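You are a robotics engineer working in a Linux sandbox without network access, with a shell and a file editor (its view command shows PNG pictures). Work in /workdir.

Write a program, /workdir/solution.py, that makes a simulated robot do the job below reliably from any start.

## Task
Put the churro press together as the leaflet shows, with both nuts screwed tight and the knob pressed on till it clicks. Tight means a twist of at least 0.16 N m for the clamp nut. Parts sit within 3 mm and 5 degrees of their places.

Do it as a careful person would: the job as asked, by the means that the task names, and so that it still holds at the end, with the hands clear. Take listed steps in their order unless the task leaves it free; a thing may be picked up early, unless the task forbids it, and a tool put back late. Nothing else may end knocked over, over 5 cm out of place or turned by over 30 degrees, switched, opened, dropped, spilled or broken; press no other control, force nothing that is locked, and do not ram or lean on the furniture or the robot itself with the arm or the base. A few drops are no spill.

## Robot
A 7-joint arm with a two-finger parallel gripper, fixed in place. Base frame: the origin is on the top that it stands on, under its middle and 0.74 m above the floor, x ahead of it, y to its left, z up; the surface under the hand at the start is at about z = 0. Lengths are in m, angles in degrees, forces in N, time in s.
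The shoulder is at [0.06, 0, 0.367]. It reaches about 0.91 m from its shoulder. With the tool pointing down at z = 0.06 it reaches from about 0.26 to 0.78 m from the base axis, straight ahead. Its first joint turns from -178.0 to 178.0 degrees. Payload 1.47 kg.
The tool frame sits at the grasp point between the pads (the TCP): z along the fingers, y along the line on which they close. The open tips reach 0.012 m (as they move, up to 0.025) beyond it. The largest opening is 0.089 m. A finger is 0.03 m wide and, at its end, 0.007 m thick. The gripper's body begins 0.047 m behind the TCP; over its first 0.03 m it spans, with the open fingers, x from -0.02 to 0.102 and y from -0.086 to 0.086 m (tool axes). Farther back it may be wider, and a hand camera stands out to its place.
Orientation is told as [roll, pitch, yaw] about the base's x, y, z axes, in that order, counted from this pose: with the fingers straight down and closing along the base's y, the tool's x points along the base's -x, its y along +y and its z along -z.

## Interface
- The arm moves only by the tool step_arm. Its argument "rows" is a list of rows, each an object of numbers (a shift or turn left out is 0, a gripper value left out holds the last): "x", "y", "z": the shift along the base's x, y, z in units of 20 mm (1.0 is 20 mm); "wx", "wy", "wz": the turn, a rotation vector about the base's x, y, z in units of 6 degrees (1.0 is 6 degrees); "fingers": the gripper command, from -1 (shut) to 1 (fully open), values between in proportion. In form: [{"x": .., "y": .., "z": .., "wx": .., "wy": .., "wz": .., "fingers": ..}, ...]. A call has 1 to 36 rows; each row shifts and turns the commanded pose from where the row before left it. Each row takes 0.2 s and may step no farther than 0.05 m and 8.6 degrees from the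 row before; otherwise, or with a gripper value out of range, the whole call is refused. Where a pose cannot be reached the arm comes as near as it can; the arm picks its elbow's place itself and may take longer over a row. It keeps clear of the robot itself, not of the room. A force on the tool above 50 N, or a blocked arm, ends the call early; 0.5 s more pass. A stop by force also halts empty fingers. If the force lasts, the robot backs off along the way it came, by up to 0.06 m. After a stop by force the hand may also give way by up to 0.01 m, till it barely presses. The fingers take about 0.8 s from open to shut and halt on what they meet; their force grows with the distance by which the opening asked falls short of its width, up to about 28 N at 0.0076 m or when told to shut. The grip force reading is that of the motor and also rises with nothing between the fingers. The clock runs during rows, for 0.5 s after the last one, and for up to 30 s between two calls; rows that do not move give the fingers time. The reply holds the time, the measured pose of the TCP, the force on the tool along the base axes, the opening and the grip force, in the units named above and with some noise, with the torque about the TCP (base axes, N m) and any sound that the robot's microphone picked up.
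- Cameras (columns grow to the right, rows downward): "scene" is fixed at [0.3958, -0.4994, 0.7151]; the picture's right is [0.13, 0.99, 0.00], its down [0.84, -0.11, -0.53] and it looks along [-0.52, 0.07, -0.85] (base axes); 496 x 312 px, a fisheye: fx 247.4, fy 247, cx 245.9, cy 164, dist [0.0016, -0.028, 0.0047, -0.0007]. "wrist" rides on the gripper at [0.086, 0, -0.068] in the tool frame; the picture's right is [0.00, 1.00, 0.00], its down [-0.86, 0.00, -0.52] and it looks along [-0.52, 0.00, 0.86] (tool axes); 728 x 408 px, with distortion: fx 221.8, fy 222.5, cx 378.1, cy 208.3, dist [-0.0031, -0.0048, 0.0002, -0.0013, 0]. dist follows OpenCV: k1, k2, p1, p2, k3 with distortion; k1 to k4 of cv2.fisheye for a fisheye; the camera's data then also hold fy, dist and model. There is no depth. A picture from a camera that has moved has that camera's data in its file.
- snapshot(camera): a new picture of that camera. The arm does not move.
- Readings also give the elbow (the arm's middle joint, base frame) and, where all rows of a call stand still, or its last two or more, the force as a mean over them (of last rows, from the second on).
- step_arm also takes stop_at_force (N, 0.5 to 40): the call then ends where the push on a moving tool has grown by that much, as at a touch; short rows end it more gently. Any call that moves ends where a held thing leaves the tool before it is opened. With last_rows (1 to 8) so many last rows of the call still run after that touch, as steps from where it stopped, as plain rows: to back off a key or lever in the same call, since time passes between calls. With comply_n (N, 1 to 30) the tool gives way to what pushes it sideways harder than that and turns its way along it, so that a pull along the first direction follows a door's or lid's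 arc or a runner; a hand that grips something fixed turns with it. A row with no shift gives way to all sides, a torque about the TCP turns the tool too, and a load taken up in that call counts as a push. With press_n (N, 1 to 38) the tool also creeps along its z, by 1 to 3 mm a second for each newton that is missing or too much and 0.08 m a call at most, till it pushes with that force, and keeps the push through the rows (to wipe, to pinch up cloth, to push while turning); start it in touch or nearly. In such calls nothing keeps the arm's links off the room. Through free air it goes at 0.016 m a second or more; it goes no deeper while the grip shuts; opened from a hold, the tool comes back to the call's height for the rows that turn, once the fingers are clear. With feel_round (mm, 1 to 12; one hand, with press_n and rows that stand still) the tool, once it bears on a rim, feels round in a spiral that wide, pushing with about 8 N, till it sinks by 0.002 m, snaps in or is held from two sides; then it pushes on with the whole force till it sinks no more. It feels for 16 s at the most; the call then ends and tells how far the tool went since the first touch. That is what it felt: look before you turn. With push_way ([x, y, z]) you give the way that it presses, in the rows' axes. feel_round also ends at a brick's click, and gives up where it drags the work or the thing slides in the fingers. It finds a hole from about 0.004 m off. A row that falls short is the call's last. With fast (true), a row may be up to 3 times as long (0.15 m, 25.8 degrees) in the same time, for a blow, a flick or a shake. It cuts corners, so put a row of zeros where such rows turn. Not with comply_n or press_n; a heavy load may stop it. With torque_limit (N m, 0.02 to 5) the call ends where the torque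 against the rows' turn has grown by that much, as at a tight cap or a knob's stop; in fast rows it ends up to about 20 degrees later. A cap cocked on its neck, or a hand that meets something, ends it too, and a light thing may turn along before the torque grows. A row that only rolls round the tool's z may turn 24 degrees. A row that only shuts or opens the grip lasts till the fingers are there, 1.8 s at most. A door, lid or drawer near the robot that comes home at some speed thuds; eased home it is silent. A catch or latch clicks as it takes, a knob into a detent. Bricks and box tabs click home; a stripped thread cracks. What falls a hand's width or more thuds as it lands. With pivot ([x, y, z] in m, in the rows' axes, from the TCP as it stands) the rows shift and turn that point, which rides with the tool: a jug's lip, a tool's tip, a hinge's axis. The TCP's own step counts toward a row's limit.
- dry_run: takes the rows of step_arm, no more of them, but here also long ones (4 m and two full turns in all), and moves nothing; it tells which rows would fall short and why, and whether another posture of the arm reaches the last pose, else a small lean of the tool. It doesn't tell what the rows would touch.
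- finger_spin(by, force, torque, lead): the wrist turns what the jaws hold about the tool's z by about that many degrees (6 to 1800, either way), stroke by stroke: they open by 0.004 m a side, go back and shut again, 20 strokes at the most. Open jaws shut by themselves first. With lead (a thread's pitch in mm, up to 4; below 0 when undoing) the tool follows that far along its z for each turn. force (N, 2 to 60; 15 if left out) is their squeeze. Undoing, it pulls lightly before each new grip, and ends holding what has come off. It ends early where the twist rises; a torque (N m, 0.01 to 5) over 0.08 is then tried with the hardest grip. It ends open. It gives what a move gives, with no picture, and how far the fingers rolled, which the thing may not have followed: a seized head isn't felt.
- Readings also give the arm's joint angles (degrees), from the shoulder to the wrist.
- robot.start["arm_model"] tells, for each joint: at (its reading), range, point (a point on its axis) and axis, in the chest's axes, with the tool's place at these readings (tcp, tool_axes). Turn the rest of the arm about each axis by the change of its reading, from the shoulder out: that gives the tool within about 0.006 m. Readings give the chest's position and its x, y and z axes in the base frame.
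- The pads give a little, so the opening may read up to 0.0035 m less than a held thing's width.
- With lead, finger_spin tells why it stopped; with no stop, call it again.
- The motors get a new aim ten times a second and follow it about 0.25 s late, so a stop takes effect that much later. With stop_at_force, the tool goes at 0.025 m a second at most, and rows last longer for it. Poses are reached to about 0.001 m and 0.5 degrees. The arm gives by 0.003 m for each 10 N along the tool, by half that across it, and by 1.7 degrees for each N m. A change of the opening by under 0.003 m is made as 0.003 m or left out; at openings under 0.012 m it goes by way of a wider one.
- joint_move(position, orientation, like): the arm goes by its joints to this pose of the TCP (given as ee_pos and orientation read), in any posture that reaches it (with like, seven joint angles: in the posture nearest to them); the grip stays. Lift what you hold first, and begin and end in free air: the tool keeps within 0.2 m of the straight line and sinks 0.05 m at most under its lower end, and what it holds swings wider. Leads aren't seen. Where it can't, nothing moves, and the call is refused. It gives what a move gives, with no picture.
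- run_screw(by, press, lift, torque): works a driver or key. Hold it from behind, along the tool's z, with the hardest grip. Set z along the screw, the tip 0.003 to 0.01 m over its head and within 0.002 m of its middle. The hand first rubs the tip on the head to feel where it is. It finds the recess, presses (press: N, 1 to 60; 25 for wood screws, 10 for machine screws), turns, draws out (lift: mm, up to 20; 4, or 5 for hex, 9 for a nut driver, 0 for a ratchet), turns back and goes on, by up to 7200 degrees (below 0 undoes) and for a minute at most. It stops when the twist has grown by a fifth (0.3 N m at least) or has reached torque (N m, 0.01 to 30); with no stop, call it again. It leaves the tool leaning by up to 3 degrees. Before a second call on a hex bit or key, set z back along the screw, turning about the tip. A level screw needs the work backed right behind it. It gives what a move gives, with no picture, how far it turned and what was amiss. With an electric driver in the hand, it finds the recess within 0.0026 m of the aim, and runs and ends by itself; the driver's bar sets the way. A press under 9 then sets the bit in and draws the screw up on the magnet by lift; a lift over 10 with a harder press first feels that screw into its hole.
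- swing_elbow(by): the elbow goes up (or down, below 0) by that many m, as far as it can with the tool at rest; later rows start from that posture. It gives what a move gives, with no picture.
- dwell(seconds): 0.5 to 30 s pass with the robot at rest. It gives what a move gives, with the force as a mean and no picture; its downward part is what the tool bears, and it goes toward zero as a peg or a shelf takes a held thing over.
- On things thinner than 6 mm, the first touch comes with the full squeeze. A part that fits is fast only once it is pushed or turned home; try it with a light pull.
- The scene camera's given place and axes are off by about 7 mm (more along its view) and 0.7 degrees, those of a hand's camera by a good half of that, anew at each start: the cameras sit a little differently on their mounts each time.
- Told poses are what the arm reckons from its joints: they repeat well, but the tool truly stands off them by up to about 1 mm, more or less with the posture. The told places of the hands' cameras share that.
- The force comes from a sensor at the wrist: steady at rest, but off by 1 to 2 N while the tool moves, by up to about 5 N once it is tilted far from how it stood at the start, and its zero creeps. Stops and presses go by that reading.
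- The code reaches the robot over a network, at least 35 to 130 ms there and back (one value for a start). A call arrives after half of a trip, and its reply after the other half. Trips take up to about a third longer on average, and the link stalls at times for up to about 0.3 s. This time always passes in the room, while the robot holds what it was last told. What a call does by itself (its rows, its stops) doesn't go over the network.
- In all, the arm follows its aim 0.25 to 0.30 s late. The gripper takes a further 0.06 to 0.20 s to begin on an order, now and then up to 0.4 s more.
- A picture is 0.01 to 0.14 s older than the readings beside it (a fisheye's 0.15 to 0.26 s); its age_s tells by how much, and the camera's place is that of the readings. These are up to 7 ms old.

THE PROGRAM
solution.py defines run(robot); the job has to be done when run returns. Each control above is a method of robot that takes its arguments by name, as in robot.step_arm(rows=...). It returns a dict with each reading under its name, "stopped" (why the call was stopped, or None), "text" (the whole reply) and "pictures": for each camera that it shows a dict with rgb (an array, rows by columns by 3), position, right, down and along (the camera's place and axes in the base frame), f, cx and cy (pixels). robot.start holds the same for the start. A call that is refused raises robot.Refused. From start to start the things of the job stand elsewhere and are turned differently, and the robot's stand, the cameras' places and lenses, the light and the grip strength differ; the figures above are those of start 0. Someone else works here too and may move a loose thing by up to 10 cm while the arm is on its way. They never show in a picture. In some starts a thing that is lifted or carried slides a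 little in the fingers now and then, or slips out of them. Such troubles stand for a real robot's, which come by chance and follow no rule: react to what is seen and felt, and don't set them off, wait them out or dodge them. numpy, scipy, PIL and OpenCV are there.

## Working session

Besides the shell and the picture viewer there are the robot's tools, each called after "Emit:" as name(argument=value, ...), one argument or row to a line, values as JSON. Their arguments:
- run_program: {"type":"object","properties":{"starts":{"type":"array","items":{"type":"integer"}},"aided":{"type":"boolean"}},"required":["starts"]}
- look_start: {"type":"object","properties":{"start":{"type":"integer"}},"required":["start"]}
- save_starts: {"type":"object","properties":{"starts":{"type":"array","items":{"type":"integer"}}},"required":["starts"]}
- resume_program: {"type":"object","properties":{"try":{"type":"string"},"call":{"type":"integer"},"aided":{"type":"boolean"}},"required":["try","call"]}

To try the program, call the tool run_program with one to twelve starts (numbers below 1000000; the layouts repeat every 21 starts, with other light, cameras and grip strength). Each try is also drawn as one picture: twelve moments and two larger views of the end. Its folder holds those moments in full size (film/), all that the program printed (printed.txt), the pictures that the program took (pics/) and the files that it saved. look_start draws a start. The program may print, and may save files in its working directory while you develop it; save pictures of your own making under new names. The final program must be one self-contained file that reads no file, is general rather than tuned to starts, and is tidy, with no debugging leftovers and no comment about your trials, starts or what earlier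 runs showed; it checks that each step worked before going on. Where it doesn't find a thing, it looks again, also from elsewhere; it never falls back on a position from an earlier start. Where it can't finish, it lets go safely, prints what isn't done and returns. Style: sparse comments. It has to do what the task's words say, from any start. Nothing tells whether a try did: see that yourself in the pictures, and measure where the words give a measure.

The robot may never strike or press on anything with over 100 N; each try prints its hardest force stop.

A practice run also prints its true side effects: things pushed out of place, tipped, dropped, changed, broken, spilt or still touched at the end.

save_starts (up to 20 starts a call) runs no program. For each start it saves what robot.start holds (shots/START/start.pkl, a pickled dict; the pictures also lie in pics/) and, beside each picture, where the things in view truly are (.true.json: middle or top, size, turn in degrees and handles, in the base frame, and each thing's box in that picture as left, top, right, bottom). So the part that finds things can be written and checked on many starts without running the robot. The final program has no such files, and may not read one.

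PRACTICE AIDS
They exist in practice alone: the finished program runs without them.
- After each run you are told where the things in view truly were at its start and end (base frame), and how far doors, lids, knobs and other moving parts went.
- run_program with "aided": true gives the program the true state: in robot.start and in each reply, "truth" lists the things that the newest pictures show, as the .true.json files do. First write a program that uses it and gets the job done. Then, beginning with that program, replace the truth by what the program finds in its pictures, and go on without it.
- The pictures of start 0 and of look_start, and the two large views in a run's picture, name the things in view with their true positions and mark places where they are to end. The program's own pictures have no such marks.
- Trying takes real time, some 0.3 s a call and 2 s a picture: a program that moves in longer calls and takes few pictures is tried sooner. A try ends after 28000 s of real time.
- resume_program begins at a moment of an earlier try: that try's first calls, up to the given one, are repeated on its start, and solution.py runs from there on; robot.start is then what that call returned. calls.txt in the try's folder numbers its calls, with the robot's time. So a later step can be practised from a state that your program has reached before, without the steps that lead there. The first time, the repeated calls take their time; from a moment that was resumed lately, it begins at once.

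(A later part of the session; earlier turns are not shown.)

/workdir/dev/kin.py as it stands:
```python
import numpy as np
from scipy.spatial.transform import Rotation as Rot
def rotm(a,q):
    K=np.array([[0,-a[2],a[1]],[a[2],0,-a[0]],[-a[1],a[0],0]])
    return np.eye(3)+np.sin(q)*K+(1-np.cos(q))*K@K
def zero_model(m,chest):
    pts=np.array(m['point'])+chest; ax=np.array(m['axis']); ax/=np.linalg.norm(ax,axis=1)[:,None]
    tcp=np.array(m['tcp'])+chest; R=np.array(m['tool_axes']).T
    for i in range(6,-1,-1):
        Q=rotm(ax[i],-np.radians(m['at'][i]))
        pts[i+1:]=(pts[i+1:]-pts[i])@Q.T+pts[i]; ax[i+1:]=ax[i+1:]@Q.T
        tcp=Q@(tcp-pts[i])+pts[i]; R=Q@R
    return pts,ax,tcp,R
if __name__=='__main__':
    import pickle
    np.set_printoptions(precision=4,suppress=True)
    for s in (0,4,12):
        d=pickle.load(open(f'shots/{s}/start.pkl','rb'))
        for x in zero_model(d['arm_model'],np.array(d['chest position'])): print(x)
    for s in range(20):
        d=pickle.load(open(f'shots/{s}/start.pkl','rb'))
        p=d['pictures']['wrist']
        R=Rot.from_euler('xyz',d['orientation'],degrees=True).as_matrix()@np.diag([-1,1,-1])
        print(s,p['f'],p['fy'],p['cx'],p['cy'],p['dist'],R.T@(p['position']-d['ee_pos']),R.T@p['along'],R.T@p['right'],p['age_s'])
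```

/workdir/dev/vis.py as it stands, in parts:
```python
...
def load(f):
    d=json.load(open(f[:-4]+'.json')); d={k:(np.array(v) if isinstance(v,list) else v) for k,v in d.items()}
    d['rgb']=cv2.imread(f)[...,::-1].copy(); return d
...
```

```bash
mkdir -p /workdir/src && cd /workdir/src && cat > a_geom.py <<'E'
"""Puts the churro press together, guided by the wrist camera and the force sensor."""
from collections import namedtuple
from functools import lru_cache

import cv2
import numpy as np
from scipy.ndimage import gaussian_filter1d
from scipy.optimize import least_squares
from scipy.spatial.transform import Rotation

UP = np.array([0.0, 0.0, 1.0])
DOWN = np.diag([1.0, -1.0, -1.0])  # fingers down, camera towards +x
SHOULDER = np.array([0.06, 0.0, 0.367])
FULL_OPEN = 0.089


class Failed(Exception):
    """A step did not work."""


# ---------------------------------------------------------------- geometry

def rotation(vector):
    return cv2.Rodrigues(np.asarray(vector, float))[0]


def rotvec(matrix):
    return Rotation.from_matrix(matrix).as_rotvec()


def about_z(angle):
    return rotation(UP * angle)


def wrap(angle):
    return (angle + np.pi) % (2 * np.pi) - np.pi


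def unit(vector):
    return vector / max(np.linalg.norm(vector), 1e-9)


def frame(position, axes=None):
    pose = np.eye(4)
    pose[:len(position), 3] = position
    if axes is not None:
        pose[:3, :3] = axes
    return pose


def flat(x, y, yaw=0.0, z=0.0):
    return frame([x, y, z], about_z(yaw))


def shifted(pose, by):
    return frame(by) @ pose


def raised(pose, by):
    return shifted(pose, UP * by)


def inverse(pose):
    return np.linalg.inv(pose)


def apply(pose, points):
    return np.asarray(points) @ pose[:3, :3].T + pose[:3, 3]


def heading(pose):
    return np.arctan2(pose[1, 0], pose[0, 0])


def gap(a, b):
    return np.linalg.norm(a[:2, 3] - b[:2, 3])


def swing(start, end):
    """The shortest rotation vector from one direction to another."""
    axis = np.cross(start, end)
    return unit(axis) * np.arctan2(np.linalg.norm(axis), start @ end)


def to_polar(pose):
    """Azimuth, radius, height, radial and sideways lean, and wrist roll of a tool pose."""
    x, y = pose[:2, 3] - SHOULDER[:2]
    azimuth = np.arctan2(y, x)
    local = about_z(-azimuth) @ pose[:3, :3]
    lean = swing(-UP, local[:, 2])
    roll = heading(rotation(-lean) @ local)
    return np.array([azimuth, np.hypot(x, y), pose[2, 3], -lean[1], lean[0], roll])


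def from_polar(azimuth, radius, height, outward=0.0, sideways=0.0, roll=0.0):
    turn = about_z(azimuth)
    axes = turn @ rotation([sideways, -outward, 0]) @ about_z(roll) @ DOWN
    return frame(turn @ [radius, 0, height] + [*SHOULDER[:2], 0], axes)


# ---------------------------------------------------------------- the robot's body

UPPER_ARM, FOREARM, FOREARM_BEND = 0.2977, 0.3512, np.radians(12.75)
WRIST_BACK, WRIST_ASIDE, STRETCH = 0.2467, 0.076, 0.644
Posture = namedtuple('Posture', 'joints spheres')


def posture(pose):
    """Joint angles and link spheres for a tool pose with the elbow up; None out of reach."""
    along = pose[:3, 2]
    bend = pose[:3, 3] - WRIST_BACK * along
    outward = unit((bend - SHOULDER) * [1, 1, 0])
    aside = unit(outward - outward @ along * along)
    for _ in range(6):
        wrist = bend - WRIST_ASIDE * aside
        span = wrist - SHOULDER
        outward = unit(span * [1, 1, 0])
        length = np.clip(np.linalg.norm(span), 0.14, STRETCH)
        pitch = np.arctan2(span @ outward, span[2])
        upper = pitch - np.arccos((UPPER_ARM ** 2 + length ** 2 - FOREARM ** 2) / (2 * UPPER_ARM * length))
        lower = pitch + np.arccos((FOREARM ** 2 + length ** 2 - UPPER_ARM ** 2) / (2 * FOREARM * length))
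        lower += FOREARM_BEND
        forearm = np.sin(lower) * outward + np.cos(lower) * UP
        aside = unit(aside + unit(forearm - forearm @ along * along))
    if not 0.14 < np.linalg.norm(span) < STRETCH or abs(forearm @ along) > 0.985:
        return None
    hinge, level = np.cross(forearm, along), np.cross(UP, outward)
    joints = np.degrees([np.arctan2(outward[1], outward[0]), upper - 0.177, 0, lower - upper + 0.177,
                         np.arctan2(np.cross(level, hinge) @ forearm, level @ hinge),
                         np.arccos(forearm @ along), np.arctan2(-aside @ pose[:3, 1], aside @ pose[:3, 0])])
    elbow = SHOULDER + UPPER_ARM * (np.sin(upper) * outward + np.cos(upper) * UP)
    spheres = [[*elbow, 0.065], [*bend, 0.042], [*(bend + wrist) / 2, 0.042]]
    spheres += [[*wrist + unit(hinge) * side, 0.04] for side in (-0.04, 0.04)]
    spheres += [[*wrist - forearm * back, min(0.04 + back / 4, 0.052)] for back in np.arange(0, 0.33, 0.025)]
    return Posture(joints, np.array(spheres))


def tip_reach(opening):
    """How far the fingertips stand beyond the TCP."""
    return np.interp(opening, [0, 0.018, 0.036, 0.053, 0.071, 0.089],
                     [0.0246, 0.0251, 0.0245, 0.0225, 0.0183, 0.0123])


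@lru_cache(maxsize=None)
def finger_spheres(opening):
    tip = tip_reach(opening)
    profile = [(0.0035, 0.0035, 0.0035), (0.0035, 0.01, 0.0035), (0.006, 0.018, 0.006), (0.007, 0.028, 0.007),
               (0.011, 0.042, 0.011), (0.02, 0.058, 0.013), (0.029, 0.075, 0.014)]
    return np.array([[x * (0.016 - size), side * (opening / 2 + out), tip - back, size]
                     for out, back, size in profile for side in (-1, 1) for x in (-1, -0.33, 0.33, 1)])


HAND_SPHERES = np.array(
    [[0, y, -0.067, 0.021] for y in np.linspace(-0.04, 0.04, 5)]
    + [[0, y, z, 0.038] for y in (-0.018, 0, 0.018) for z in (-0.1, -0.125)]
    + [[0, 0, z, 0.05] for z in (-0.15, -0.175)] + [[0, 0, z, 0.042] for z in (-0.2, -0.225)]
    + [[x, 0, z, 0.008] for x in np.arange(0.03, 0.09, 0.01) for z in (-0.062, -0.085)]
    + [[0.1, 0, -0.066, 0.02], [0.1, 0, -0.082, 0.018], [-0.04, 0, -0.098, 0.021], [-0.04, 0, -0.112, 0.021]])


def placed(pose, spheres):
    return np.c_[apply(pose, spheres[:, :3]), spheres[:, 3]]


def column(pose, half, top, corner=0.0, at=(0, 0)):
    """An obstacle: an upright box with rounded corners that reaches down to the table."""
    x, y, _ = apply(pose, [*at, 0])
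    return [x, y, heading(pose), half[0] - corner, half[1] - corner, corner, top]


def pillar(pose, radius, top, at=(0, 0)):
    return column(pose, (radius, radius), top, radius, at)


def clearance(spheres, columns):
    if not len(columns):
        return 1.0
    x, y, yaw, half_x, half_y, corner, top = np.array(columns).T
    dx, dy = spheres[:, :1] - x, spheres[:, 1:2] - y
    u = abs(dx * np.cos(yaw) + dy * np.sin(yaw)) - half_x
    v = abs(dy * np.cos(yaw) - dx * np.sin(yaw)) - half_y
    side = np.hypot(u.clip(0), v.clip(0)) + np.maximum(u, v).clip(None, 0) - corner
    over = spheres[:, 2:3] - top
    distance = np.hypot(side.clip(0), over.clip(0)) + np.maximum(side, over).clip(None, 0)
    return (distance - spheres[:, 3:]).min()


MOUNT = [column(flat(0, 0.04), (0.14, 0.17), 0.1), pillar(flat(*SHOULDER[:2]), 0.066, 0.42),
         pillar(flat(-0.1, 0.19), 0.05, 1.0)]

E
cat > b_arm.py <<'E'

# ---------------------------------------------------------------- moving

class Slipped(Failed):
    """The part has left the fingers."""


def rows_along(start, poses):
    rows = []
    for pose in poses:
        shift = (pose[:3, 3] - start[:3, 3]) / 0.02
        turn = np.degrees(rotvec(pose[:3, :3] @ start[:3, :3].T)) / 6
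        rows.append(dict(zip(('x', 'y', 'z', 'wx', 'wy', 'wz'), map(float, [*shift, *turn]))))
        start = pose
    return rows


def between(start, end, step):
    shift, turn = end[:3, 3] - start[:3, 3], rotvec(end[:3, :3] @ start[:3, :3].T)
    count = int(max(np.linalg.norm(shift) / step, np.linalg.norm(turn) / 0.14) + 0.999) or 1
    return [frame(start[:3, 3] + shift * s, rotation(turn * s) @ start[:3, :3])
            for s in np.arange(1, count + 1) / count]


def within_reach(polar):
    """The pose, drawn in or pushed out as far as the arm needs it."""
    polar = np.array(polar)
    polar[1] = max(polar[1], np.interp(polar[2], [0.08, 0.28], [0.0, 0.22]))
    while posture(from_polar(*polar)) is None and polar[1] > 0.4:
        polar[1] -= 0.004
    return from_polar(*polar)


def route(start, end, height):
    """Up to the height, round the base with the wrist inside its range, and down."""
    a, b = to_polar(start), to_polar(end)
    corners = [a, np.r_[a[:2], max(a[2], height), a[3:]], np.r_[b[:2], max(b[2], height), b[3:]], b]
    poses = [start]
    for p, q in zip(corners, corners[1:]):
        change = q - p
        shift = np.linalg.norm(change[:3] * [max(p[1], q[1]), 1, 1])
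        turn = abs(change[0] + change[5]) + np.hypot(*change[3:5])
        count = int(max(shift / 0.042, turn / 0.135, abs(change[5]) / 0.2) + 0.99)
        for s in np.arange(1, count + 1) / max(count, 1):
            poses += between(poses[-1], within_reach(p + change * s), 0.048)
    return poses[1:-1] + between(poses[max(len(poses) - 2, 0)], end, 0.048)


def euler(pose):
    return Rotation.from_matrix(pose[:3, :3] @ np.diag([-1, 1, -1])).as_euler('xyz', degrees=True).tolist()


class Arm:
    def __init__(self, robot):
        self.robot = robot
        self.reading = robot.start
        self.aim = self.pose
        self.holding = False

    @property
    def pose(self):
        axes = Rotation.from_euler('xyz', self.reading['orientation'], degrees=True).as_matrix()
        return frame(self.reading['ee_pos'], axes @ np.diag([-1, 1, -1]))

    @property
    def opening(self):
        return self.reading['opening']

    @property
    def force(self):
        return np.array(self.reading.get('mean force') or self.reading['ft_force'])

    def call(self, control, **arguments):
        try:
            self.reading = getattr(self.robot, control)(**arguments)
        except self.robot.Refused as refusal:
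            raise Failed(f'the robot refused a move ({refusal})')
        if self.holding and 'left the tool' in self.reading['text']:
            self.aim, self.holding = self.pose, False
            raise Slipped('it slipped out of the fingers')

    def follow(self, poses, **options):
        """Runs through the poses; False if the arm was stopped or fell short."""
        for first in range(0, len(poses), 36):
            batch = poses[first:first + 36]
            self.call('step_arm', rows=rows_along(self.aim, batch), **options)
            self.aim = batch[-1]
            if self.reading['stopped'] or np.linalg.norm(self.pose[:3, 3] - self.aim[:3, 3]) > 0.004:
                self.aim = self.pose
                return False
        return True

    def move(self, pose, step=0.04, **options):
        return self.follow(between(self.aim, pose, step), **options)

    def lift(self, by, step=0.02):
        return self.move(raised(self.aim, by), step)

    def travel(self, pose, height):
        if not self.follow(route(self.aim, pose, height)):
            raise Failed('the arm did not get there')

    def can_follow(self, poses, opening):
        rows = rows_along(self.aim, poses[::-int(len(poses) / 30 + 1)][::-1])
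        rows[0]['fingers'] = 2 * opening / FULL_OPEN - 1
        try:
            return 'fall short' not in self.robot.dry_run(rows=rows)['text']
        except self.robot.Refused:
            return False

    def straighten(self):
        """Brings the elbow back up if the arm has drifted from the planned posture."""
        plan = posture(self.aim)
        if plan and abs(plan.joints - self.reading['joint angles']).max() > 25:
            self.call('joint_move', position=self.aim[:3, 3].tolist(), orientation=euler(self.aim),
                      like=plan.joints.tolist())

    def grip(self, opening):
        self.call('step_arm', rows=[{'fingers': float(np.clip(2 * opening / FULL_OPEN - 1, -1, 1))}])

    def rest(self, seconds=0.5):
        self.call('dwell', seconds=seconds)

E
cat > /workdir/dev/hook.py <<'E'

# ---- dev hooks
import pickle, time
np.set_printoptions(precision=4, suppress=True, linewidth=200)
STD = ('clock','ee_pos','orientation','ft_force','moment','opening','finger_force','joint angles','elbow','chest position','chest axes',"joints allow a turn about the tool's z of",'mean force')
LOG = open('log.txt', 'w')
def log(*a):
    print(*a, file=LOG); LOG.flush()
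class Spy:
    def __init__(s, r):
        s.r = r; s.start = r.start; s.Refused = r.Refused; s.n = 0; s.calls = 0; s.last = r.start
    def __getattr__(s, name):
        def f(**k):
            try:
                out = getattr(s.r, name)(**k)
            except s.r.Refused as e:
                log('REFUSED', name, str(e)[:300]); raise
            s.calls += 1
            if name == 'snapshot':
                d = dict(out['pictures'][k['camera']]); d['state'] = {a: b for a, b in s.last.items() if a not in ('pictures', 'arm_model')}; d['truth'] = out.get('truth')
                pickle.dump(d, open(f'v{s.n:03d}.pkl', 'wb')); log(f'#{s.calls} picture v{s.n:03d}'); s.n += 1
            elif name == 'dry_run':
                log(f'#{s.calls} dry', out['text'][:160].replace('\n', ' '))
            else:
                s.last = l = out
                extra = [x[:260] for x in l['text'].split('\n') if x.split(':')[0] not in STD]
                opts = {a: (len(b) if a == 'rows' else b) for a, b in k.items() if a not in ('position', 'orientation', 'like')}
                log(f'#{s.calls}', name[:5], *opts.values(), 't', l['clock'], l['ee_pos'], l['orientation'], 'F', l['ft_force'], 'M', l['moment'], 'op', l['opening'], l['finger_force'], 'J', [round(j) for j in l['joint angles']], extra or '')
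            return out
        return f
E
cd /workdir; cat > dev/t_survey.py <<'E'
def run(robot):
    r = Spy(robot); arm = Arm(r)
    az0 = to_polar(arm.aim)[0]
    azs = np.radians([-70, -35, 0, 35, 70]); azs = azs if az0 < 0 else azs[::-1]
    for az in azs:
        arm.travel(from_polar(az, 0.5, 0.42, np.radians(28)), 0.38); arm.straighten()
        log(posture(arm.aim).joints)
        r.snapshot(camera='wrist')
    for az in azs[::-1][[0,2,4]]*0.8:
        arm.travel(from_polar(az, 0.3, 0.38, np.radians(5)), 0.38); arm.straighten()
        log(posture(arm.aim).joints)
        r.snapshot(camera='wrist')
E
cat src/a_geom.py src/b_arm.py dev/hook.py dev/t_survey.py > solution.py
python3 - <<'E'
import sys,pickle; sys.path.insert(0,'/workdir/dev')
exec(open('/workdir/src/a_geom.py').read()+open('/workdir/src/b_arm.py').read())
import kin,time
np.set_printoptions(precision=3,suppress=True)
d=pickle.load(open('/workdir/shots/0/start.pkl','rb'))
pts,ax,tcp,R=kin.zero_model(d['arm_model'],np.array(d['chest position']))
def fk(q):
    p=tcp.copy();Q=R.copy()
    for i in range(6,-1,-1):
        M=kin.rotm(ax[i],np.radians(q[i])); p=M@(p-pts[i])+pts[i]; Q=M@Q
    return frame(p,Q)
for pol in ([0.3,.5,.1,0,0,1],[0,.8,.03,.6,0,0],[1,.14,.03,-.4,0,0],[-1,.2,.03,-.2,.6,2],[-1,.7,.03,.2,-.5,-2],[0,.22,.45,0,0,0]):
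    T=from_polar(*pol); t=time.time(); P=posture(T); t=time.time()-t
    print(to_polar(T),P and P.joints,P and abs(fk(P.joints)-T).max(),t)
E
```

```text
[0.3 0.5 0.1 0.  0.  1. ] [ 17.189  27.74    0.    121.633   0.     30.627 -57.296] 0.0002268479050198946 0.0004646778106689453
[0.   0.8  0.03 0.6  0.   0.  ] [ 0.    78.753  0.    55.22   0.    11.65   0.   ] 0.0001919372831068189 0.0003116130828857422
[ 1.    0.14  0.03 -0.4   0.    0.  ] [ 57.296  15.26    0.    171.218  -0.     16.44    0.   ] 0.00021953193154675144 0.0002608299255371094
[-1.    0.2   0.03 -0.2   0.6   2.  ] [-76.903  22.928   0.    157.096  51.983  36.223 174.157] 0.005012089457077262 0.00025844573974609375
[-1.    0.7   0.03  0.2  -0.5  -2.  ] [-50.077  68.159   0.     64.613 -42.457  47.331 151.194] 0.0023020955165354295 0.00028634071350097656
[0.   0.22 0.45 0.   0.   0.  ] [  0.    -50.304   0.    136.137   0.     94.167   0.   ] 0.00017080772939870315 0.00025653839111328125
```

```bash
cd /workdir; python3 - <<'E'
s=open('src/a_geom.py').read()
s=s.replace("""        aside = unit(aside + unit(forearm - forearm @ along * along))
    if not 0.14 < np.linalg.norm(span) < STRETCH or abs(forearm @ along) > 0.985:
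        return None
    hinge, level = np.cross(forearm, along), np.cross(UP, outward)
""","""        aside = unit(0.1 * aside + np.sign(forearm @ aside) * (forearm - forearm @ along * along))
    hinge, level = np.cross(aside, along), np.cross(UP, outward)
    if not 0.14 < np.linalg.norm(span) < STRETCH or hinge @ level < 0.3:
        return None
""").replace("np.arccos(forearm @ along), np.arctan2(-aside @ pose[:3, 1], aside @ pose[:3, 0])])","""np.arctan2(forearm @ aside, forearm @ along),
                         np.arctan2(-aside @ pose[:3, 1], aside @ pose[:3, 0])])""").replace("unit(hinge) * side","hinge * side")
open('src/a_geom.py','w').write(s)
E
cat src/a_geom.py src/b_arm.py dev/hook.py dev/t_survey.py > solution.py; python3 -c "
exec(open('/workdir/src/a_geom.py').read())
for pol in ([0.3,.5,.1,0,0,1],[0,.8,.03,.85,0,0],[1,.14,.03,-.8,0,0],[-1,.2,.03,-.2,.6,2],[-1,.7,.03,.2,-.5,-2]):
    P=posture(from_polar(*pol)); print(P and P.joints.round(1))"
```

```text
[ 17.2  27.7   0.  121.6  -0.   30.6 -57.3]
[  0.   80.4   0.   62.9   0.  -12.    0. ]
[ 57.3  28.7   0.  151.3   0.   45.8  -0. ]
[-76.8  23.    0.  157.   52.   36.3 173.9]
[-50.1  68.2   0.   64.6 -42.4  47.4 151.3]
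```

Emit:
run_program(
  starts=[0,1,2,3,4,5,6,7,8,9],
  aided=true,
)

```text
start 0: the program ran to its end; ended at 26 s after 20 calls; force stops 0; side effects: none; picture: runs/009_start0/film.png
truly, at the start (base frame, m): press stand middle [0.278, -0.367, 0.122], turned 69.0 degrees; drip pan middle [0.289, -0.157, 0.009], turned -82.0 degrees; bridge plate middle [0.19, -0.118, 0.006], turned -80.0 degrees; nozzle holder middle [0.315, -0.005, 0.022], turned 0.0 degrees; star nozzle middle [0.395, -0.057, 0.019], turned -44.0 degrees; seal ring middle [0.333, 0.091, 0.004], turned -134.0 degrees; dough barrel middle [0.0, -0.453, 0.055], turned -7.0 degrees; dough plunger middle [0.607, -0.525, 0.076], turned 150.0 degrees; guide bar middle [0.287, -0.542, 0.007], turned 0.0 degrees; stop collar middle [0.213, -0.631, 0.006], turned -161.0 degrees; clamp nut middle [0.173, 0.064, 0.008], turned -139.0 degrees; clamp nut middle [0.183, -0.694, 0.008], turned -103.0 degrees; palm knob middle [0.436, -0.705, 0.017], turned 167.0 degrees
truly, at the end (base frame, m): press stand middle [0.278, -0.367, 0.122], turned 69.0 degrees; drip pan middle [0.289, -0.157, 0.009], turned -82.0 degrees; bridge plate middle [0.19, -0.118, 0.006], turned -80.0 degrees; nozzle holder middle [0.315, -0.005, 0.022], turned 0.0 degrees; star nozzle middle [0.395, -0.057, 0.019], turned -44.0 degrees; seal ring middle [0.333, 0.091, 0.004], turned -134.0 degrees; dough barrel middle [0.0, -0.453, 0.055], turned -7.0 degrees; dough plunger middle [0.607, -0.525, 0.076], turned 150.0 degrees; guide bar middle [0.287, -0.542, 0.007], turned 0.0 degrees; stop collar middle [0.213, -0.631, 0.006], turned -161.0 degrees; clamp nut middle [0.173, 0.064, 0.008], turned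 -139.0 degrees; clamp nut middle [0.183, -0.694, 0.008], turned -103.0 degrees; palm knob middle [0.436, -0.705, 0.017], turned 167.0 degrees; nozzle rest middle [0.405, -0.16, 0.016], turned 90.0 degrees

start 1: the program ran to its end; ended at 28 s after 20 calls; force stops 0; side effects: none; picture: runs/009_start1/film.png
truly, at the start (base frame, m): press stand middle [0.408, 0.029, 0.122], turned -133.0 degrees; drip pan middle [0.614, 0.191, 0.009], turned -36.0 degrees; bridge plate middle [0.513, 0.293, 0.006], turned -120.0 degrees; nozzle holder middle [0.835, 0.238, 0.022], turned 62.0 degrees; star nozzle middle [0.585, 0.011, 0.019], turned 16.0 degrees; seal ring middle [0.712, 0.222, 0.004], turned 109.0 degrees; dough barrel middle [0.5, -0.144, 0.055], turned -133.0 degrees; dough plunger middle [0.465, -0.248, 0.076], turned 97.0 degrees; stop collar middle [0.481, -0.047, 0.006], turned -51.0 degrees; clamp nut middle [0.762, 0.366, 0.008], turned -61.0 degrees; clamp nut middle [0.227, -0.016, 0.008], turned 56.0 degrees; palm knob middle [0.317, -0.184, 0.017], turned -81.0 degrees
truly, at the end (base frame, m): press stand middle [0.408, 0.029, 0.122], turned -133.0 degrees; drip pan middle [0.614, 0.191, 0.009], turned -36.0 degrees; bridge plate middle [0.513, 0.293, 0.006], turned -120.0 degrees; nozzle holder middle [0.835, 0.238, 0.022], turned 62.0 degrees; star nozzle middle [0.585, 0.011, 0.019], turned 16.0 degrees; seal ring middle [0.712, 0.222, 0.004], turned 109.0 degrees; dough barrel middle [0.5, -0.144, 0.055], turned -133.0 degrees; dough plunger middle [0.465, -0.248, 0.076], turned 97.0 degrees; guide bar middle [0.181, -0.282, 0.007], turned 111.0 degrees; stop collar middle [0.481, -0.047, 0.006], turned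 -51.0 degrees; clamp nut middle [0.762, 0.366, 0.008], turned -61.0 degrees; clamp nut middle [0.227, -0.016, 0.008], turned 56.0 degrees; palm knob middle [0.317, -0.184, 0.017], turned -81.0 degrees

start 2: the program ran to its end; ended at 31 s after 21 calls; force stops 0; side effects: none; picture: runs/009_start2/film.png
truly, at the start (base frame, m): press stand middle [0.503, -0.044, 0.122], turned 138.0 degrees; drip pan middle [0.349, 0.115, 0.009], turned -53.0 degrees; bridge plate middle [0.232, -0.012, 0.006], turned -25.0 degrees; nozzle holder middle [0.189, 0.271, 0.022], turned -158.0 degrees; star nozzle middle [0.226, 0.353, 0.019], turned 34.0 degrees; seal ring middle [0.295, 0.227, 0.004], turned 31.0 degrees; dough barrel middle [0.578, -0.257, 0.055], turned 85.0 degrees; dough plunger middle [0.676, -0.152, 0.076], turned -47.0 degrees; guide bar middle [0.619, -0.345, 0.007], turned 55.0 degrees; stop collar middle [0.638, -0.001, 0.006], turned -109.0 degrees; clamp nut middle [0.315, 0.318, 0.008], turned 2.0 degrees; clamp nut middle [0.343, -0.237, 0.008], turned 35.0 degrees; palm knob middle [0.82, -0.299, 0.017], turned 112.0 degrees; churro press leaflet middle [0.537, 0.296, 0.133], turned -46.0 degrees; nozzle rest middle [0.4, 0.173, 0.016], turned 135.0 degrees
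truly, at the end (base frame, m): press stand middle [0.503, -0.044, 0.122], turned 138.0 degrees; drip pan middle [0.349, 0.115, 0.009], turned -53.0 degrees; bridge plate middle [0.232, -0.012, 0.006], turned -25.0 degrees; nozzle holder middle [0.189, 0.271, 0.022], turned -158.0 degrees; star nozzle middle [0.226, 0.353, 0.019], turned 34.0 degrees; seal ring middle [0.295, 0.227, 0.004], turned 31.0 degrees; dough barrel middle [0.578, -0.257, 0.055], turned 85.0 degrees; dough plunger middle [0.676, -0.152, 0.076], turned -47.0 degrees; guide bar middle [0.619, -0.345, 0.007], turned 55.0 degrees; stop collar middle [0.638, -0.001, 0.006], turned -109.0 degrees; clamp nut middle [0.315, 0.318, 0.008], turned 2.0 degrees; clamp nut middle [0.343, -0.237, 0.008], turned 35.0 degrees; palm knob middle [0.82, -0.299, 0.017], turned 112.0 degrees; nozzle rest middle [0.4, 0.173, 0.016], turned 135.0 degrees; churro press leaflet middle [0.537, 0.296, 0.133], turned -46.0 degrees

start 3: the program ran to its end; ended at 29 s after 21 calls; force stops 0; side effects: none; picture: runs/009_start3/film.png
truly, at the start (base frame, m): press stand middle [0.478, 0.041, 0.122], turned -139.0 degrees; drip pan middle [0.737, 0.147, 0.009], turned -158.0 degrees; bridge plate middle [0.489, 0.313, 0.006], turned -159.0 degrees; nozzle holder middle [0.623, 0.225, 0.022], turned 121.0 degrees; star nozzle middle [0.637, 0.405, 0.019], turned 22.0 degrees; seal ring middle [0.711, 0.36, 0.004], turned 74.0 degrees; dough barrel middle [0.538, -0.142, 0.055], turned -68.0 degrees; dough plunger middle [0.373, -0.122, 0.076], turned 28.0 degrees; guide bar middle [0.299, -0.216, 0.007], turned -42.0 degrees; stop collar middle [0.543, -0.234, 0.006], turned -150.0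 degrees; clamp nut middle [0.565, -0.02, 0.008], turned 47.0 degrees; clamp nut middle [0.258, -0.022, 0.008], turned 31.0 degrees; palm knob middle [0.364, -0.376, 0.017], turned -111.0 degrees; churro press leaflet middle [0.818, 0.006, 0.133], turned -136.0 degrees; nozzle rest middle [0.668, 0.095, 0.016], turned 45.0 degrees
truly, at the end (base frame, m): press stand middle [0.478, 0.041, 0.122], turned -139.0 degrees; drip pan middle [0.737, 0.147, 0.009], turned -158.0 degrees; bridge plate middle [0.489, 0.313, 0.006], turned -159.0 degrees; nozzle holder middle [0.623, 0.225, 0.022], turned 121.0 degrees; star nozzle middle [0.637, 0.405, 0.019], turned 22.0 degrees; seal ring middle [0.711, 0.36, 0.004], turned 74.0 degrees; dough barrel middle [0.538, -0.142, 0.055], turned -68.0 degrees; dough plunger middle [0.373, -0.122, 0.076], turned 28.0 degrees; guide bar middle [0.299, -0.216, 0.007], turned -42.0 degrees; stop collar middle [0.543, -0.234, 0.006], turned -150.0 degrees; clamp nut middle [0.565, -0.02, 0.008], turned 47.0 degrees; clamp nut middle [0.258, -0.022, 0.008], turned 31.0 degrees; palm knob middle [0.364, -0.376, 0.017], turned -111.0 degrees

start 4: the program ran to its end; ended at 27 s after 20 calls; force stops 0; side effects: none; picture: runs/009_start4/film.png
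truly, at the start (base frame, m): press stand middle [0.506, 0.167, 0.122], turned -58.0 degrees; drip pan middle [0.31, 0.082, 0.009], turned -21.0 degrees; bridge plate middle [0.356, -0.056, 0.006], turned 22.0 degrees; nozzle holder middle [0.195, 0.254, 0.022], turned 18.0 degrees; star nozzle middle [0.318, 0.254, 0.023], turned -13.0 degrees; dough barrel middle [0.713, 0.256, 0.055], turned -20.0 degrees; dough plunger middle [0.769, 0.352, 0.076], turned -93.0 degrees; guide bar middle [0.77, 0.092, 0.007], turned -163.0 degrees; stop collar middle [0.587, -0.013, 0.006], turned 114.0 degrees; clamp nut middle [0.193, 0.103, 0.008], turned -124.0 degrees; clamp nut middle [0.704, 0.331, 0.008], turned -114.0 degrees; palm knob middle [0.67, -0.16, 0.017], turned -145.0 degrees; nozzle rest middle [0.318, 0.254, 0.016], turned 167.0 degrees; churro press leaflet middle [0.288, 0.443, 0.133], turned -2.0 degrees
truly, at the end (base frame, m): press stand middle [0.506, 0.167, 0.122], turned -58.0 degrees; drip pan middle [0.31, 0.082, 0.009], turned -21.0 degrees; bridge plate middle [0.356, -0.056, 0.006], turned 22.0 degrees; nozzle holder middle [0.195, 0.254, 0.022], turned 18.0 degrees; star nozzle middle [0.318, 0.254, 0.023], turned -13.0 degrees; seal ring middle [0.049, 0.238, 0.004], turned -20.0 degrees; dough barrel middle [0.713, 0.256, 0.055], turned -20.0 degrees; dough plunger middle [0.769, 0.352, 0.076], turned -93.0 degrees; guide bar middle [0.77, 0.092, 0.007], turned -163.0 degrees; stop collar middle [0.587, -0.013, 0.006], turned 114.0 degrees; clamp nut middle [0.193, 0.103, 0.008], turned -124.0 degrees; clamp nut middle [0.704, 0.331, 0.008], turned -114.0 degrees; palm knob middle [0.67, -0.16, 0.017], turned -145.0 degrees; churro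 press leaflet middle [0.288, 0.443, 0.133], turned -2.0 degrees; nozzle rest middle [0.318, 0.254, 0.016], turned 167.0 degrees

start 5: the program ran to its end; ended at 28 s after 18 calls; force stops 0; side effects: none; picture: runs/009_start5/film.png
truly, at the start (base frame, m): press stand middle [0.305, -0.16, 0.122], turned -90.0 degrees; drip pan middle [0.287, 0.026, 0.009], turned 108.0 degrees; bridge plate middle [0.182, 0.129, 0.006], turned -104.0 degrees; nozzle holder middle [0.397, 0.125, 0.022], turned 163.0 degrees; star nozzle middle [0.45, -0.258, 0.019], turned -144.0 degrees; seal ring middle [0.409, 0.24, 0.004], turned 159.0 degrees; dough barrel middle [0.219, -0.339, 0.055], turned 172.0 degrees; dough plunger middle [0.52, -0.371, 0.076], turned 138.0 degrees; guide bar middle [0.199, -0.519, 0.007], turned 137.0 degrees; stop collar middle [0.326, -0.506, 0.006], turned -151.0 degrees; clamp nut middle [0.341, 0.223, 0.008], turned -86.0 degrees; clamp nut middle [0.416, -0.118, 0.008], turned -149.0 degrees; palm knob middle [0.415, -0.034, 0.017], turned -75.0 degrees
truly, at the end (base frame, m): press stand middle [0.305, -0.16, 0.122], turned -90.0 degrees; drip pan middle [0.287, 0.026, 0.009], turned 108.0 degrees; bridge plate middle [0.182, 0.129, 0.006], turned -104.0 degrees; nozzle holder middle [0.397, 0.125, 0.022], turned 163.0 degrees; star nozzle middle [0.45, -0.258, 0.019], turned -144.0 degrees; seal ring middle [0.409, 0.24, 0.004], turned 159.0 degrees; dough barrel middle [0.219, -0.339, 0.055], turned 172.0 degrees; dough plunger middle [0.52, -0.371, 0.076], turned 138.0 degrees; guide bar middle [0.199, -0.519, 0.007], turned 137.0 degrees; clamp nut middle [0.341, 0.223, 0.008], turned -86.0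 degrees; clamp nut middle [0.416, -0.118, 0.008], turned -149.0 degrees; palm knob middle [0.415, -0.034, 0.017], turned -75.0 degrees

start 6: the program ran to its end; ended at 29 s after 21 calls; force stops 0; side effects: none; picture: runs/009_start6/film.png
truly, at the start (base frame, m): press stand middle [0.302, 0.233, 0.122], turned -92.0 degrees; drip pan middle [0.417, 0.537, 0.009], turned 145.0 degrees; bridge plate middle [0.113, 0.475, 0.006], turned -61.0 degrees; nozzle holder middle [0.245, 0.459, 0.022], turned -51.0 degrees; star nozzle middle [0.301, 0.605, 0.019], turned 2.0 degrees; seal ring middle [0.293, 0.698, 0.004], turned -33.0 degrees; dough barrel middle [0.181, -0.19, 0.055], turned 46.0 degrees; dough plunger middle [0.4, 0.059, 0.076], turned 58.0 degrees; guide bar middle [0.319, -0.043, 0.007], turned -159.0 degrees; stop collar middle [0.529, 0.177, 0.006], turned -64.0 degrees; clamp nut middle [0.34, 0.416, 0.008], turned -174.0 degrees; clamp nut middle [0.448, -0.074, 0.008], turned 78.0 degrees; palm knob middle [0.434, 0.365, 0.017], turned -67.0 degrees
truly, at the end (base frame, m): press stand middle [0.302, 0.233, 0.122], turned -92.0 degrees; drip pan middle [0.417, 0.537, 0.009], turned 145.0 degrees; bridge plate middle [0.113, 0.475, 0.006], turned -61.0 degrees; nozzle holder middle [0.245, 0.459, 0.022], turned -51.0 degrees; star nozzle middle [0.301, 0.605, 0.019], turned 2.0 degrees; seal ring middle [0.293, 0.698, 0.004], turned -33.0 degrees; dough barrel middle [0.181, -0.19, 0.055], turned 46.0 degrees; dough plunger middle [0.4, 0.059, 0.076], turned 58.0 degrees; guide bar middle [0.319, -0.043, 0.007], turned -159.0 degrees; stop collar middle [0.529, 0.177, 0.006], turned -64.0 degrees; clamp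 nut middle [0.34, 0.416, 0.008], turned -174.0 degrees; clamp nut middle [0.448, -0.074, 0.008], turned 78.0 degrees; palm knob middle [0.434, 0.365, 0.017], turned -67.0 degrees

start 7: the program ran to its end; ended at 30 s after 20 calls; force stops 0; side effects: none; picture: runs/009_start7/film.png
truly, at the start (base frame, m): press stand middle [0.256, 0.1, 0.122], turned 165.0 degrees; drip pan middle [0.219, 0.405, 0.009], turned 129.0 degrees; bridge plate middle [0.063, 0.292, 0.006], turned -72.0 degrees; nozzle holder middle [0.278, 0.521, 0.022], turned -165.0 degrees; star nozzle middle [0.216, 0.281, 0.019], turned -106.0 degrees; seal ring middle [0.357, 0.372, 0.004], turned -164.0 degrees; dough barrel middle [0.444, -0.206, 0.055], turned -102.0 degrees; dough plunger middle [0.354, -0.149, 0.076], turned -14.0 degrees; guide bar middle [0.064, -0.323, 0.007], turned -159.0 degrees; stop collar middle [0.344, -0.062, 0.006], turned -27.0 degrees; clamp nut middle [0.0, -0.174, 0.008], turned 117.0 degrees; palm knob middle [0.321, -0.268, 0.017], turned 124.0 degrees; nozzle rest middle [0.355, 0.29, 0.016], turned 90.0 degrees; churro press leaflet middle [0.543, 0.313, 0.133], turned -89.0 degrees
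truly, at the end (base frame, m): press stand middle [0.256, 0.1, 0.122], turned 165.0 degrees; drip pan middle [0.219, 0.405, 0.009], turned 129.0 degrees; bridge plate middle [0.063, 0.292, 0.006], turned -72.0 degrees; nozzle holder middle [0.278, 0.521, 0.022], turned -165.0 degrees; star nozzle middle [0.216, 0.281, 0.019], turned -106.0 degrees; seal ring middle [0.357, 0.372, 0.004], turned -164.0 degrees; dough barrel middle [0.444, -0.206, 0.055], turned -102.0 degrees; dough plunger middle [0.354, -0.149, 0.076], turned -14.0 degrees; guide bar middle [0.064, -0.323, 0.007], turned -159.0 degrees; stop collar middle [0.344, -0.062, 0.006], turned -27.0 degrees; clamp nut middle [0.073, 0.511, 0.008], turned -152.0 degrees; clamp nut middle [0.0, -0.174, 0.008], turned 117.0 degrees; palm knob middle [0.321, -0.268, 0.017], turned 124.0 degrees; nozzle rest middle [0.355, 0.29, 0.016], turned 90.0 degrees; churro press leaflet middle [0.543, 0.313, 0.133], turned -89.0 degrees

start 8: the program ran to its end; ended at 26 s after 19 calls; force stops 0; side effects: none; picture: runs/009_start8/film.png
truly, at the start (base frame, m): press stand middle [0.284, -0.351, 0.122], turned -85.0 degrees; drip pan middle [0.285, -0.087, 0.009], turned 98.0 degrees; bridge plate middle [0.123, -0.221, 0.006], turned -89.0 degrees; nozzle holder middle [0.406, 0.045, 0.022], turned 144.0 degrees; star nozzle middle [0.411, -0.26, 0.019], turned -69.0 degrees; seal ring middle [0.425, -0.087, 0.004], turned 131.0 degrees; dough barrel middle [0.43, -0.493, 0.055], turned -163.0 degrees; dough plunger middle [0.422, -0.719, 0.076], turned -128.0 degrees; guide bar middle [0.078, -0.524, 0.007], turned 14.0 degrees; stop collar middle [0.239, -0.614, 0.006], turned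 -107.0 degrees; clamp nut middle [0.184, -0.011, 0.008], turned -91.0 degrees; clamp nut middle [0.24, -0.528, 0.008], turned -41.0 degrees; palm knob middle [0.326, -0.522, 0.017], turned 167.0 degrees
truly, at the end (base frame, m): press stand middle [0.284, -0.351, 0.122], turned -85.0 degrees; drip pan middle [0.285, -0.087, 0.009], turned 98.0 degrees; bridge plate middle [0.123, -0.221, 0.006], turned -89.0 degrees; nozzle holder middle [0.406, 0.045, 0.022], turned 144.0 degrees; star nozzle middle [0.411, -0.26, 0.019], turned -69.0 degrees; seal ring middle [0.425, -0.087, 0.004], turned 131.0 degrees; dough barrel middle [0.43, -0.493, 0.055], turned -163.0 degrees; dough plunger middle [0.422, -0.719, 0.076], turned -128.0 degrees; guide bar middle [0.078, -0.524, 0.007], turned 14.0 degrees; stop collar middle [0.239, -0.614, 0.006], turned -107.0 degrees; clamp nut middle [0.184, -0.011, 0.008], turned -91.0 degrees; clamp nut middle [0.24, -0.528, 0.008], turned -41.0 degrees; palm knob middle [0.326, -0.522, 0.017], turned 167.0 degrees; nozzle rest middle [0.405, -0.16, 0.016], turned 90.0 degrees

start 9: the program ran to its end; ended at 27 s after 19 calls; force stops 0; side effects: none; picture: runs/009_start9/film.png
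truly, at the start (base frame, m): press stand middle [0.51, -0.132, 0.122], turned -48.0 degrees; drip pan middle [0.362, -0.018, 0.009], turned -35.0 degrees; bridge plate middle [0.24, -0.079, 0.006], turned -66.0 degrees; nozzle holder middle [0.191, 0.185, 0.022], turned 144.0 degrees; star nozzle middle [0.594, -0.03, 0.019], turned 74.0 degrees; seal ring middle [0.393, 0.117, 0.004], turned -43.0 degrees; dough barrel middle [0.454, -0.336, 0.055], turned -157.0 degrees; dough plunger middle [0.839, -0.271, 0.076], turned -11.0 degrees; guide bar middle [0.639, -0.461, 0.007], turned -116.0 degrees; stop collar middle [0.633, -0.279, 0.006], turned 22.0 degrees; clamp nut middle [0.415, 0.224, 0.008], turned 118.0 degrees; clamp nut middle [0.762, -0.329, 0.008], turned -53.0 degrees; palm knob middle [0.716, -0.092, 0.017], turned -111.0 degrees; nozzle rest middle [0.47, 0.103, 0.016], turned 135.0 degrees; churro press leaflet middle [0.612, 0.234, 0.133], turned -45.0 degrees
truly, at the end (base frame, m): press stand middle [0.51, -0.132, 0.122], turned -48.0 degrees; drip pan middle [0.362, -0.018, 0.009], turned -35.0 degrees; bridge plate middle [0.24, -0.079, 0.006], turned -66.0 degrees; nozzle holder middle [0.191, 0.185, 0.022], turned 144.0 degrees; star nozzle middle [0.594, -0.03, 0.019], turned 74.0 degrees; seal ring middle [0.393, 0.117, 0.004], turned -43.0 degrees; dough barrel middle [0.454, -0.336, 0.055], turned -157.0 degrees; dough plunger middle [0.839, -0.271, 0.076], turned -11.0 degrees; guide bar middle [0.639, -0.461, 0.007], turned -116.0 degrees; stop collar middle [0.633, -0.279, 0.006], turned 22.0 degrees; clamp nut middle [0.415, 0.224, 0.008], turned 118.0 degrees; clamp nut middle [0.762, -0.329, 0.008], turned -53.0 degrees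; palm knob middle [0.716, -0.092, 0.017], turned -111.0 degrees
```

```bash
cd /workdir; cat runs/009_start2/log.txt | cut -c1-250; cat > dev/vm.py <<'E'
import sys,pickle,cv2,numpy as np,glob
# vm.py out cols scale crop(0/1) run:idx,idx ...
out,cols,sc,crop=sys.argv[1],int(sys.argv[2]),float(sys.argv[3]),int(sys.argv[4]); T=[]
for a in sys.argv[5:]:
    run,idx=a.split(':')
    for i in idx.split(','):
        im=pickle.load(open(f'/workdir/runs/{run}/v{int(i):03d}.pkl','rb'))['rgb'][...,::-1]
        if crop: im=im[60:408,190:550]
        im=cv2.resize(im,None,fx=sc,fy=sc,interpolation=cv2.INTER_CUBIC if sc>1 else cv2.INTER_AREA)
        cv2.putText(im,run+':'+i,(3,12),0,.45,(0,255,255)); T.append(im)
while len(T)%cols: T.append(T[0]*0)
cv2.imwrite(out,np.vstack([np.hstack(T[i:i+cols]) for i in range(0,len(T),cols)]))
E
python3 dev/vm.py dev/w0.png 2 1 0 009_start1:1,2,3,6 009_start2:1,2,3,6
```

```text
#1 step_ 21 t 4.8 [0.2312, 0.4692, 0.4192] [0.2, 28.0, -110.1] F [0.2, 0.2, -0.3] M [0.01, 0.02, -0.01] op 0.0887 0.0 J [16, -24, 48, 127, 29, 44, -20] 
#2 joint t 6.6 [0.2307, 0.4696, 0.4192] [-0.1, 28.1, -109.9] F [0.2, 0.2, -0.1] M [-0.01, 0.03, 0.01] op 0.0887 0.1 J [68, -16, 1, 129, 1, 39, -1] 
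[ 70.     -15.6843   0.     128.464    0.      39.2203  -0.    ]
#3 picture v000
#4 step_ 8 t 9.7 [0.4694, 0.2866, 0.4203] [0.0, 28.2, -144.7] F [0.1, -0.3, -0.7] M [0.07, -0.02, 0.01] op 0.0887 0.0 J [47, -16, -11, 129, -5, 39, 3] 
[ 35.     -15.6843   0.     128.464    0.      39.2203  -0.    ]
#5 picture v001
#6 step_ 8 t 12.8 [0.5603, 0.0001, 0.4199] [-0.1, 28.0, -179.7] F [-0.1, -0.1, -0.5] M [0.01, -0.05, 0.0] op 0.0887 0.0 J [28, -18, -26, 128, -12, 40, 9] 
#7 joint t 14.3 [0.5602, 0.0005, 0.4198] [0.1, 28.2, 180.0] F [-0.2, -0.5, -0.5] M [0.06, -0.06, 0.03] op 0.0887 0.2 J [0, -16, 0, 129, 0, 39, 0] 
[ -0.     -15.6843   0.     128.464    0.      39.2203  -0.    ]
#8 picture v002
#9 step_ 8 t 16.6 [0.4693, -0.2865, 0.4199] [0.1, 28.0, 145.3] F [-0.3, 0.3, -0.6] M [-0.06, -0.08, 0.0] op 0.0887 0.0 J [-19, -16, -15, 128, -7, 39, 5] 
[-35.     -15.6843   0.     128.464    0.      39.2203  -0.    ]
#10 picture v003
#11 step_ 8 t 19.1 [0.2307, -0.4693, 0.4201] [0.1, 27.8, 110.3] F [-0.1, -0.4, -0.6] M [0.0, -0.02, 0.01] op 0.0887 0.1 J [-38, -18, -29, 128, -15, 41, 10] 
#12 joint t 20.5 [0.231, -0.4692, 0.4202] [0.1, 28.0, 110.0] F [-0.3, 0.0, -0.6] M [-0.04, -0.06, 0.03] op 0.0887 0.1 J [-71, -16, 1, 129, 0, 39, 0] 
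[-70.     -15.6843   0.     128.464    0.      39.2203  -0.    ]
#13 picture v004
#14 step_ 6 t 23.2 [0.2279, -0.2491, 0.3794] [0.1, 5.0, 123.7] F [-0.1, -0.1, -0.3] M [0.01, -0.01, 0.0] op 0.0887 0.1 J [-62, -40, 5, 144, 4, 71, -3] 
[-56.     -40.0329   0.     143.7552   0.      71.2777   0.    ]
#15 picture v005
#16 step_ 8 t 25.5 [0.3601, 0.0004, 0.38] [0.2, 4.8, -179.9] F [0.0, 0.0, -0.1] M [0.0, 0.0, -0.01] op 0.0887 0.0 J [-32, -44, 24, 143, 18, 75, -18] 
#17 joint t 27.0 [0.3602, -0.0004, 0.38] [-0.1, 5.2, 180.0] F [0.1, 0.0, 0.1] M [-0.01, 0.01, 0.0] op 0.0887 0.0 J [0, -40, 0, 144, 0, 71, 0] 
[ -0.     -40.0329   0.     143.7552   0.      71.2777   0.    ]
#18 picture v006
#19 step_ 8 t 29.3 [0.2277, 0.2486, 0.3796] [0.3, 5.2, -123.7] F [0.4, 0.2, -0.3] M [-0.03, 0.06, 0.0] op 0.0887 0.0 J [31, -43, 19, 144, 14, 73, -14] 
#20 joint t 30.6 [0.2278, 0.2485, 0.3795] [0.1, 5.1, -123.9] F [0.0, 0.3, -0.1] M [-0.04, 0.0, -0.01] op 0.0887 0.0 J [54, -40, 1, 144, 1, 71, -1] 
[ 56.     -40.0329   0.     143.7552   0.      71.2777  -0.    ]
#21 picture v007
```

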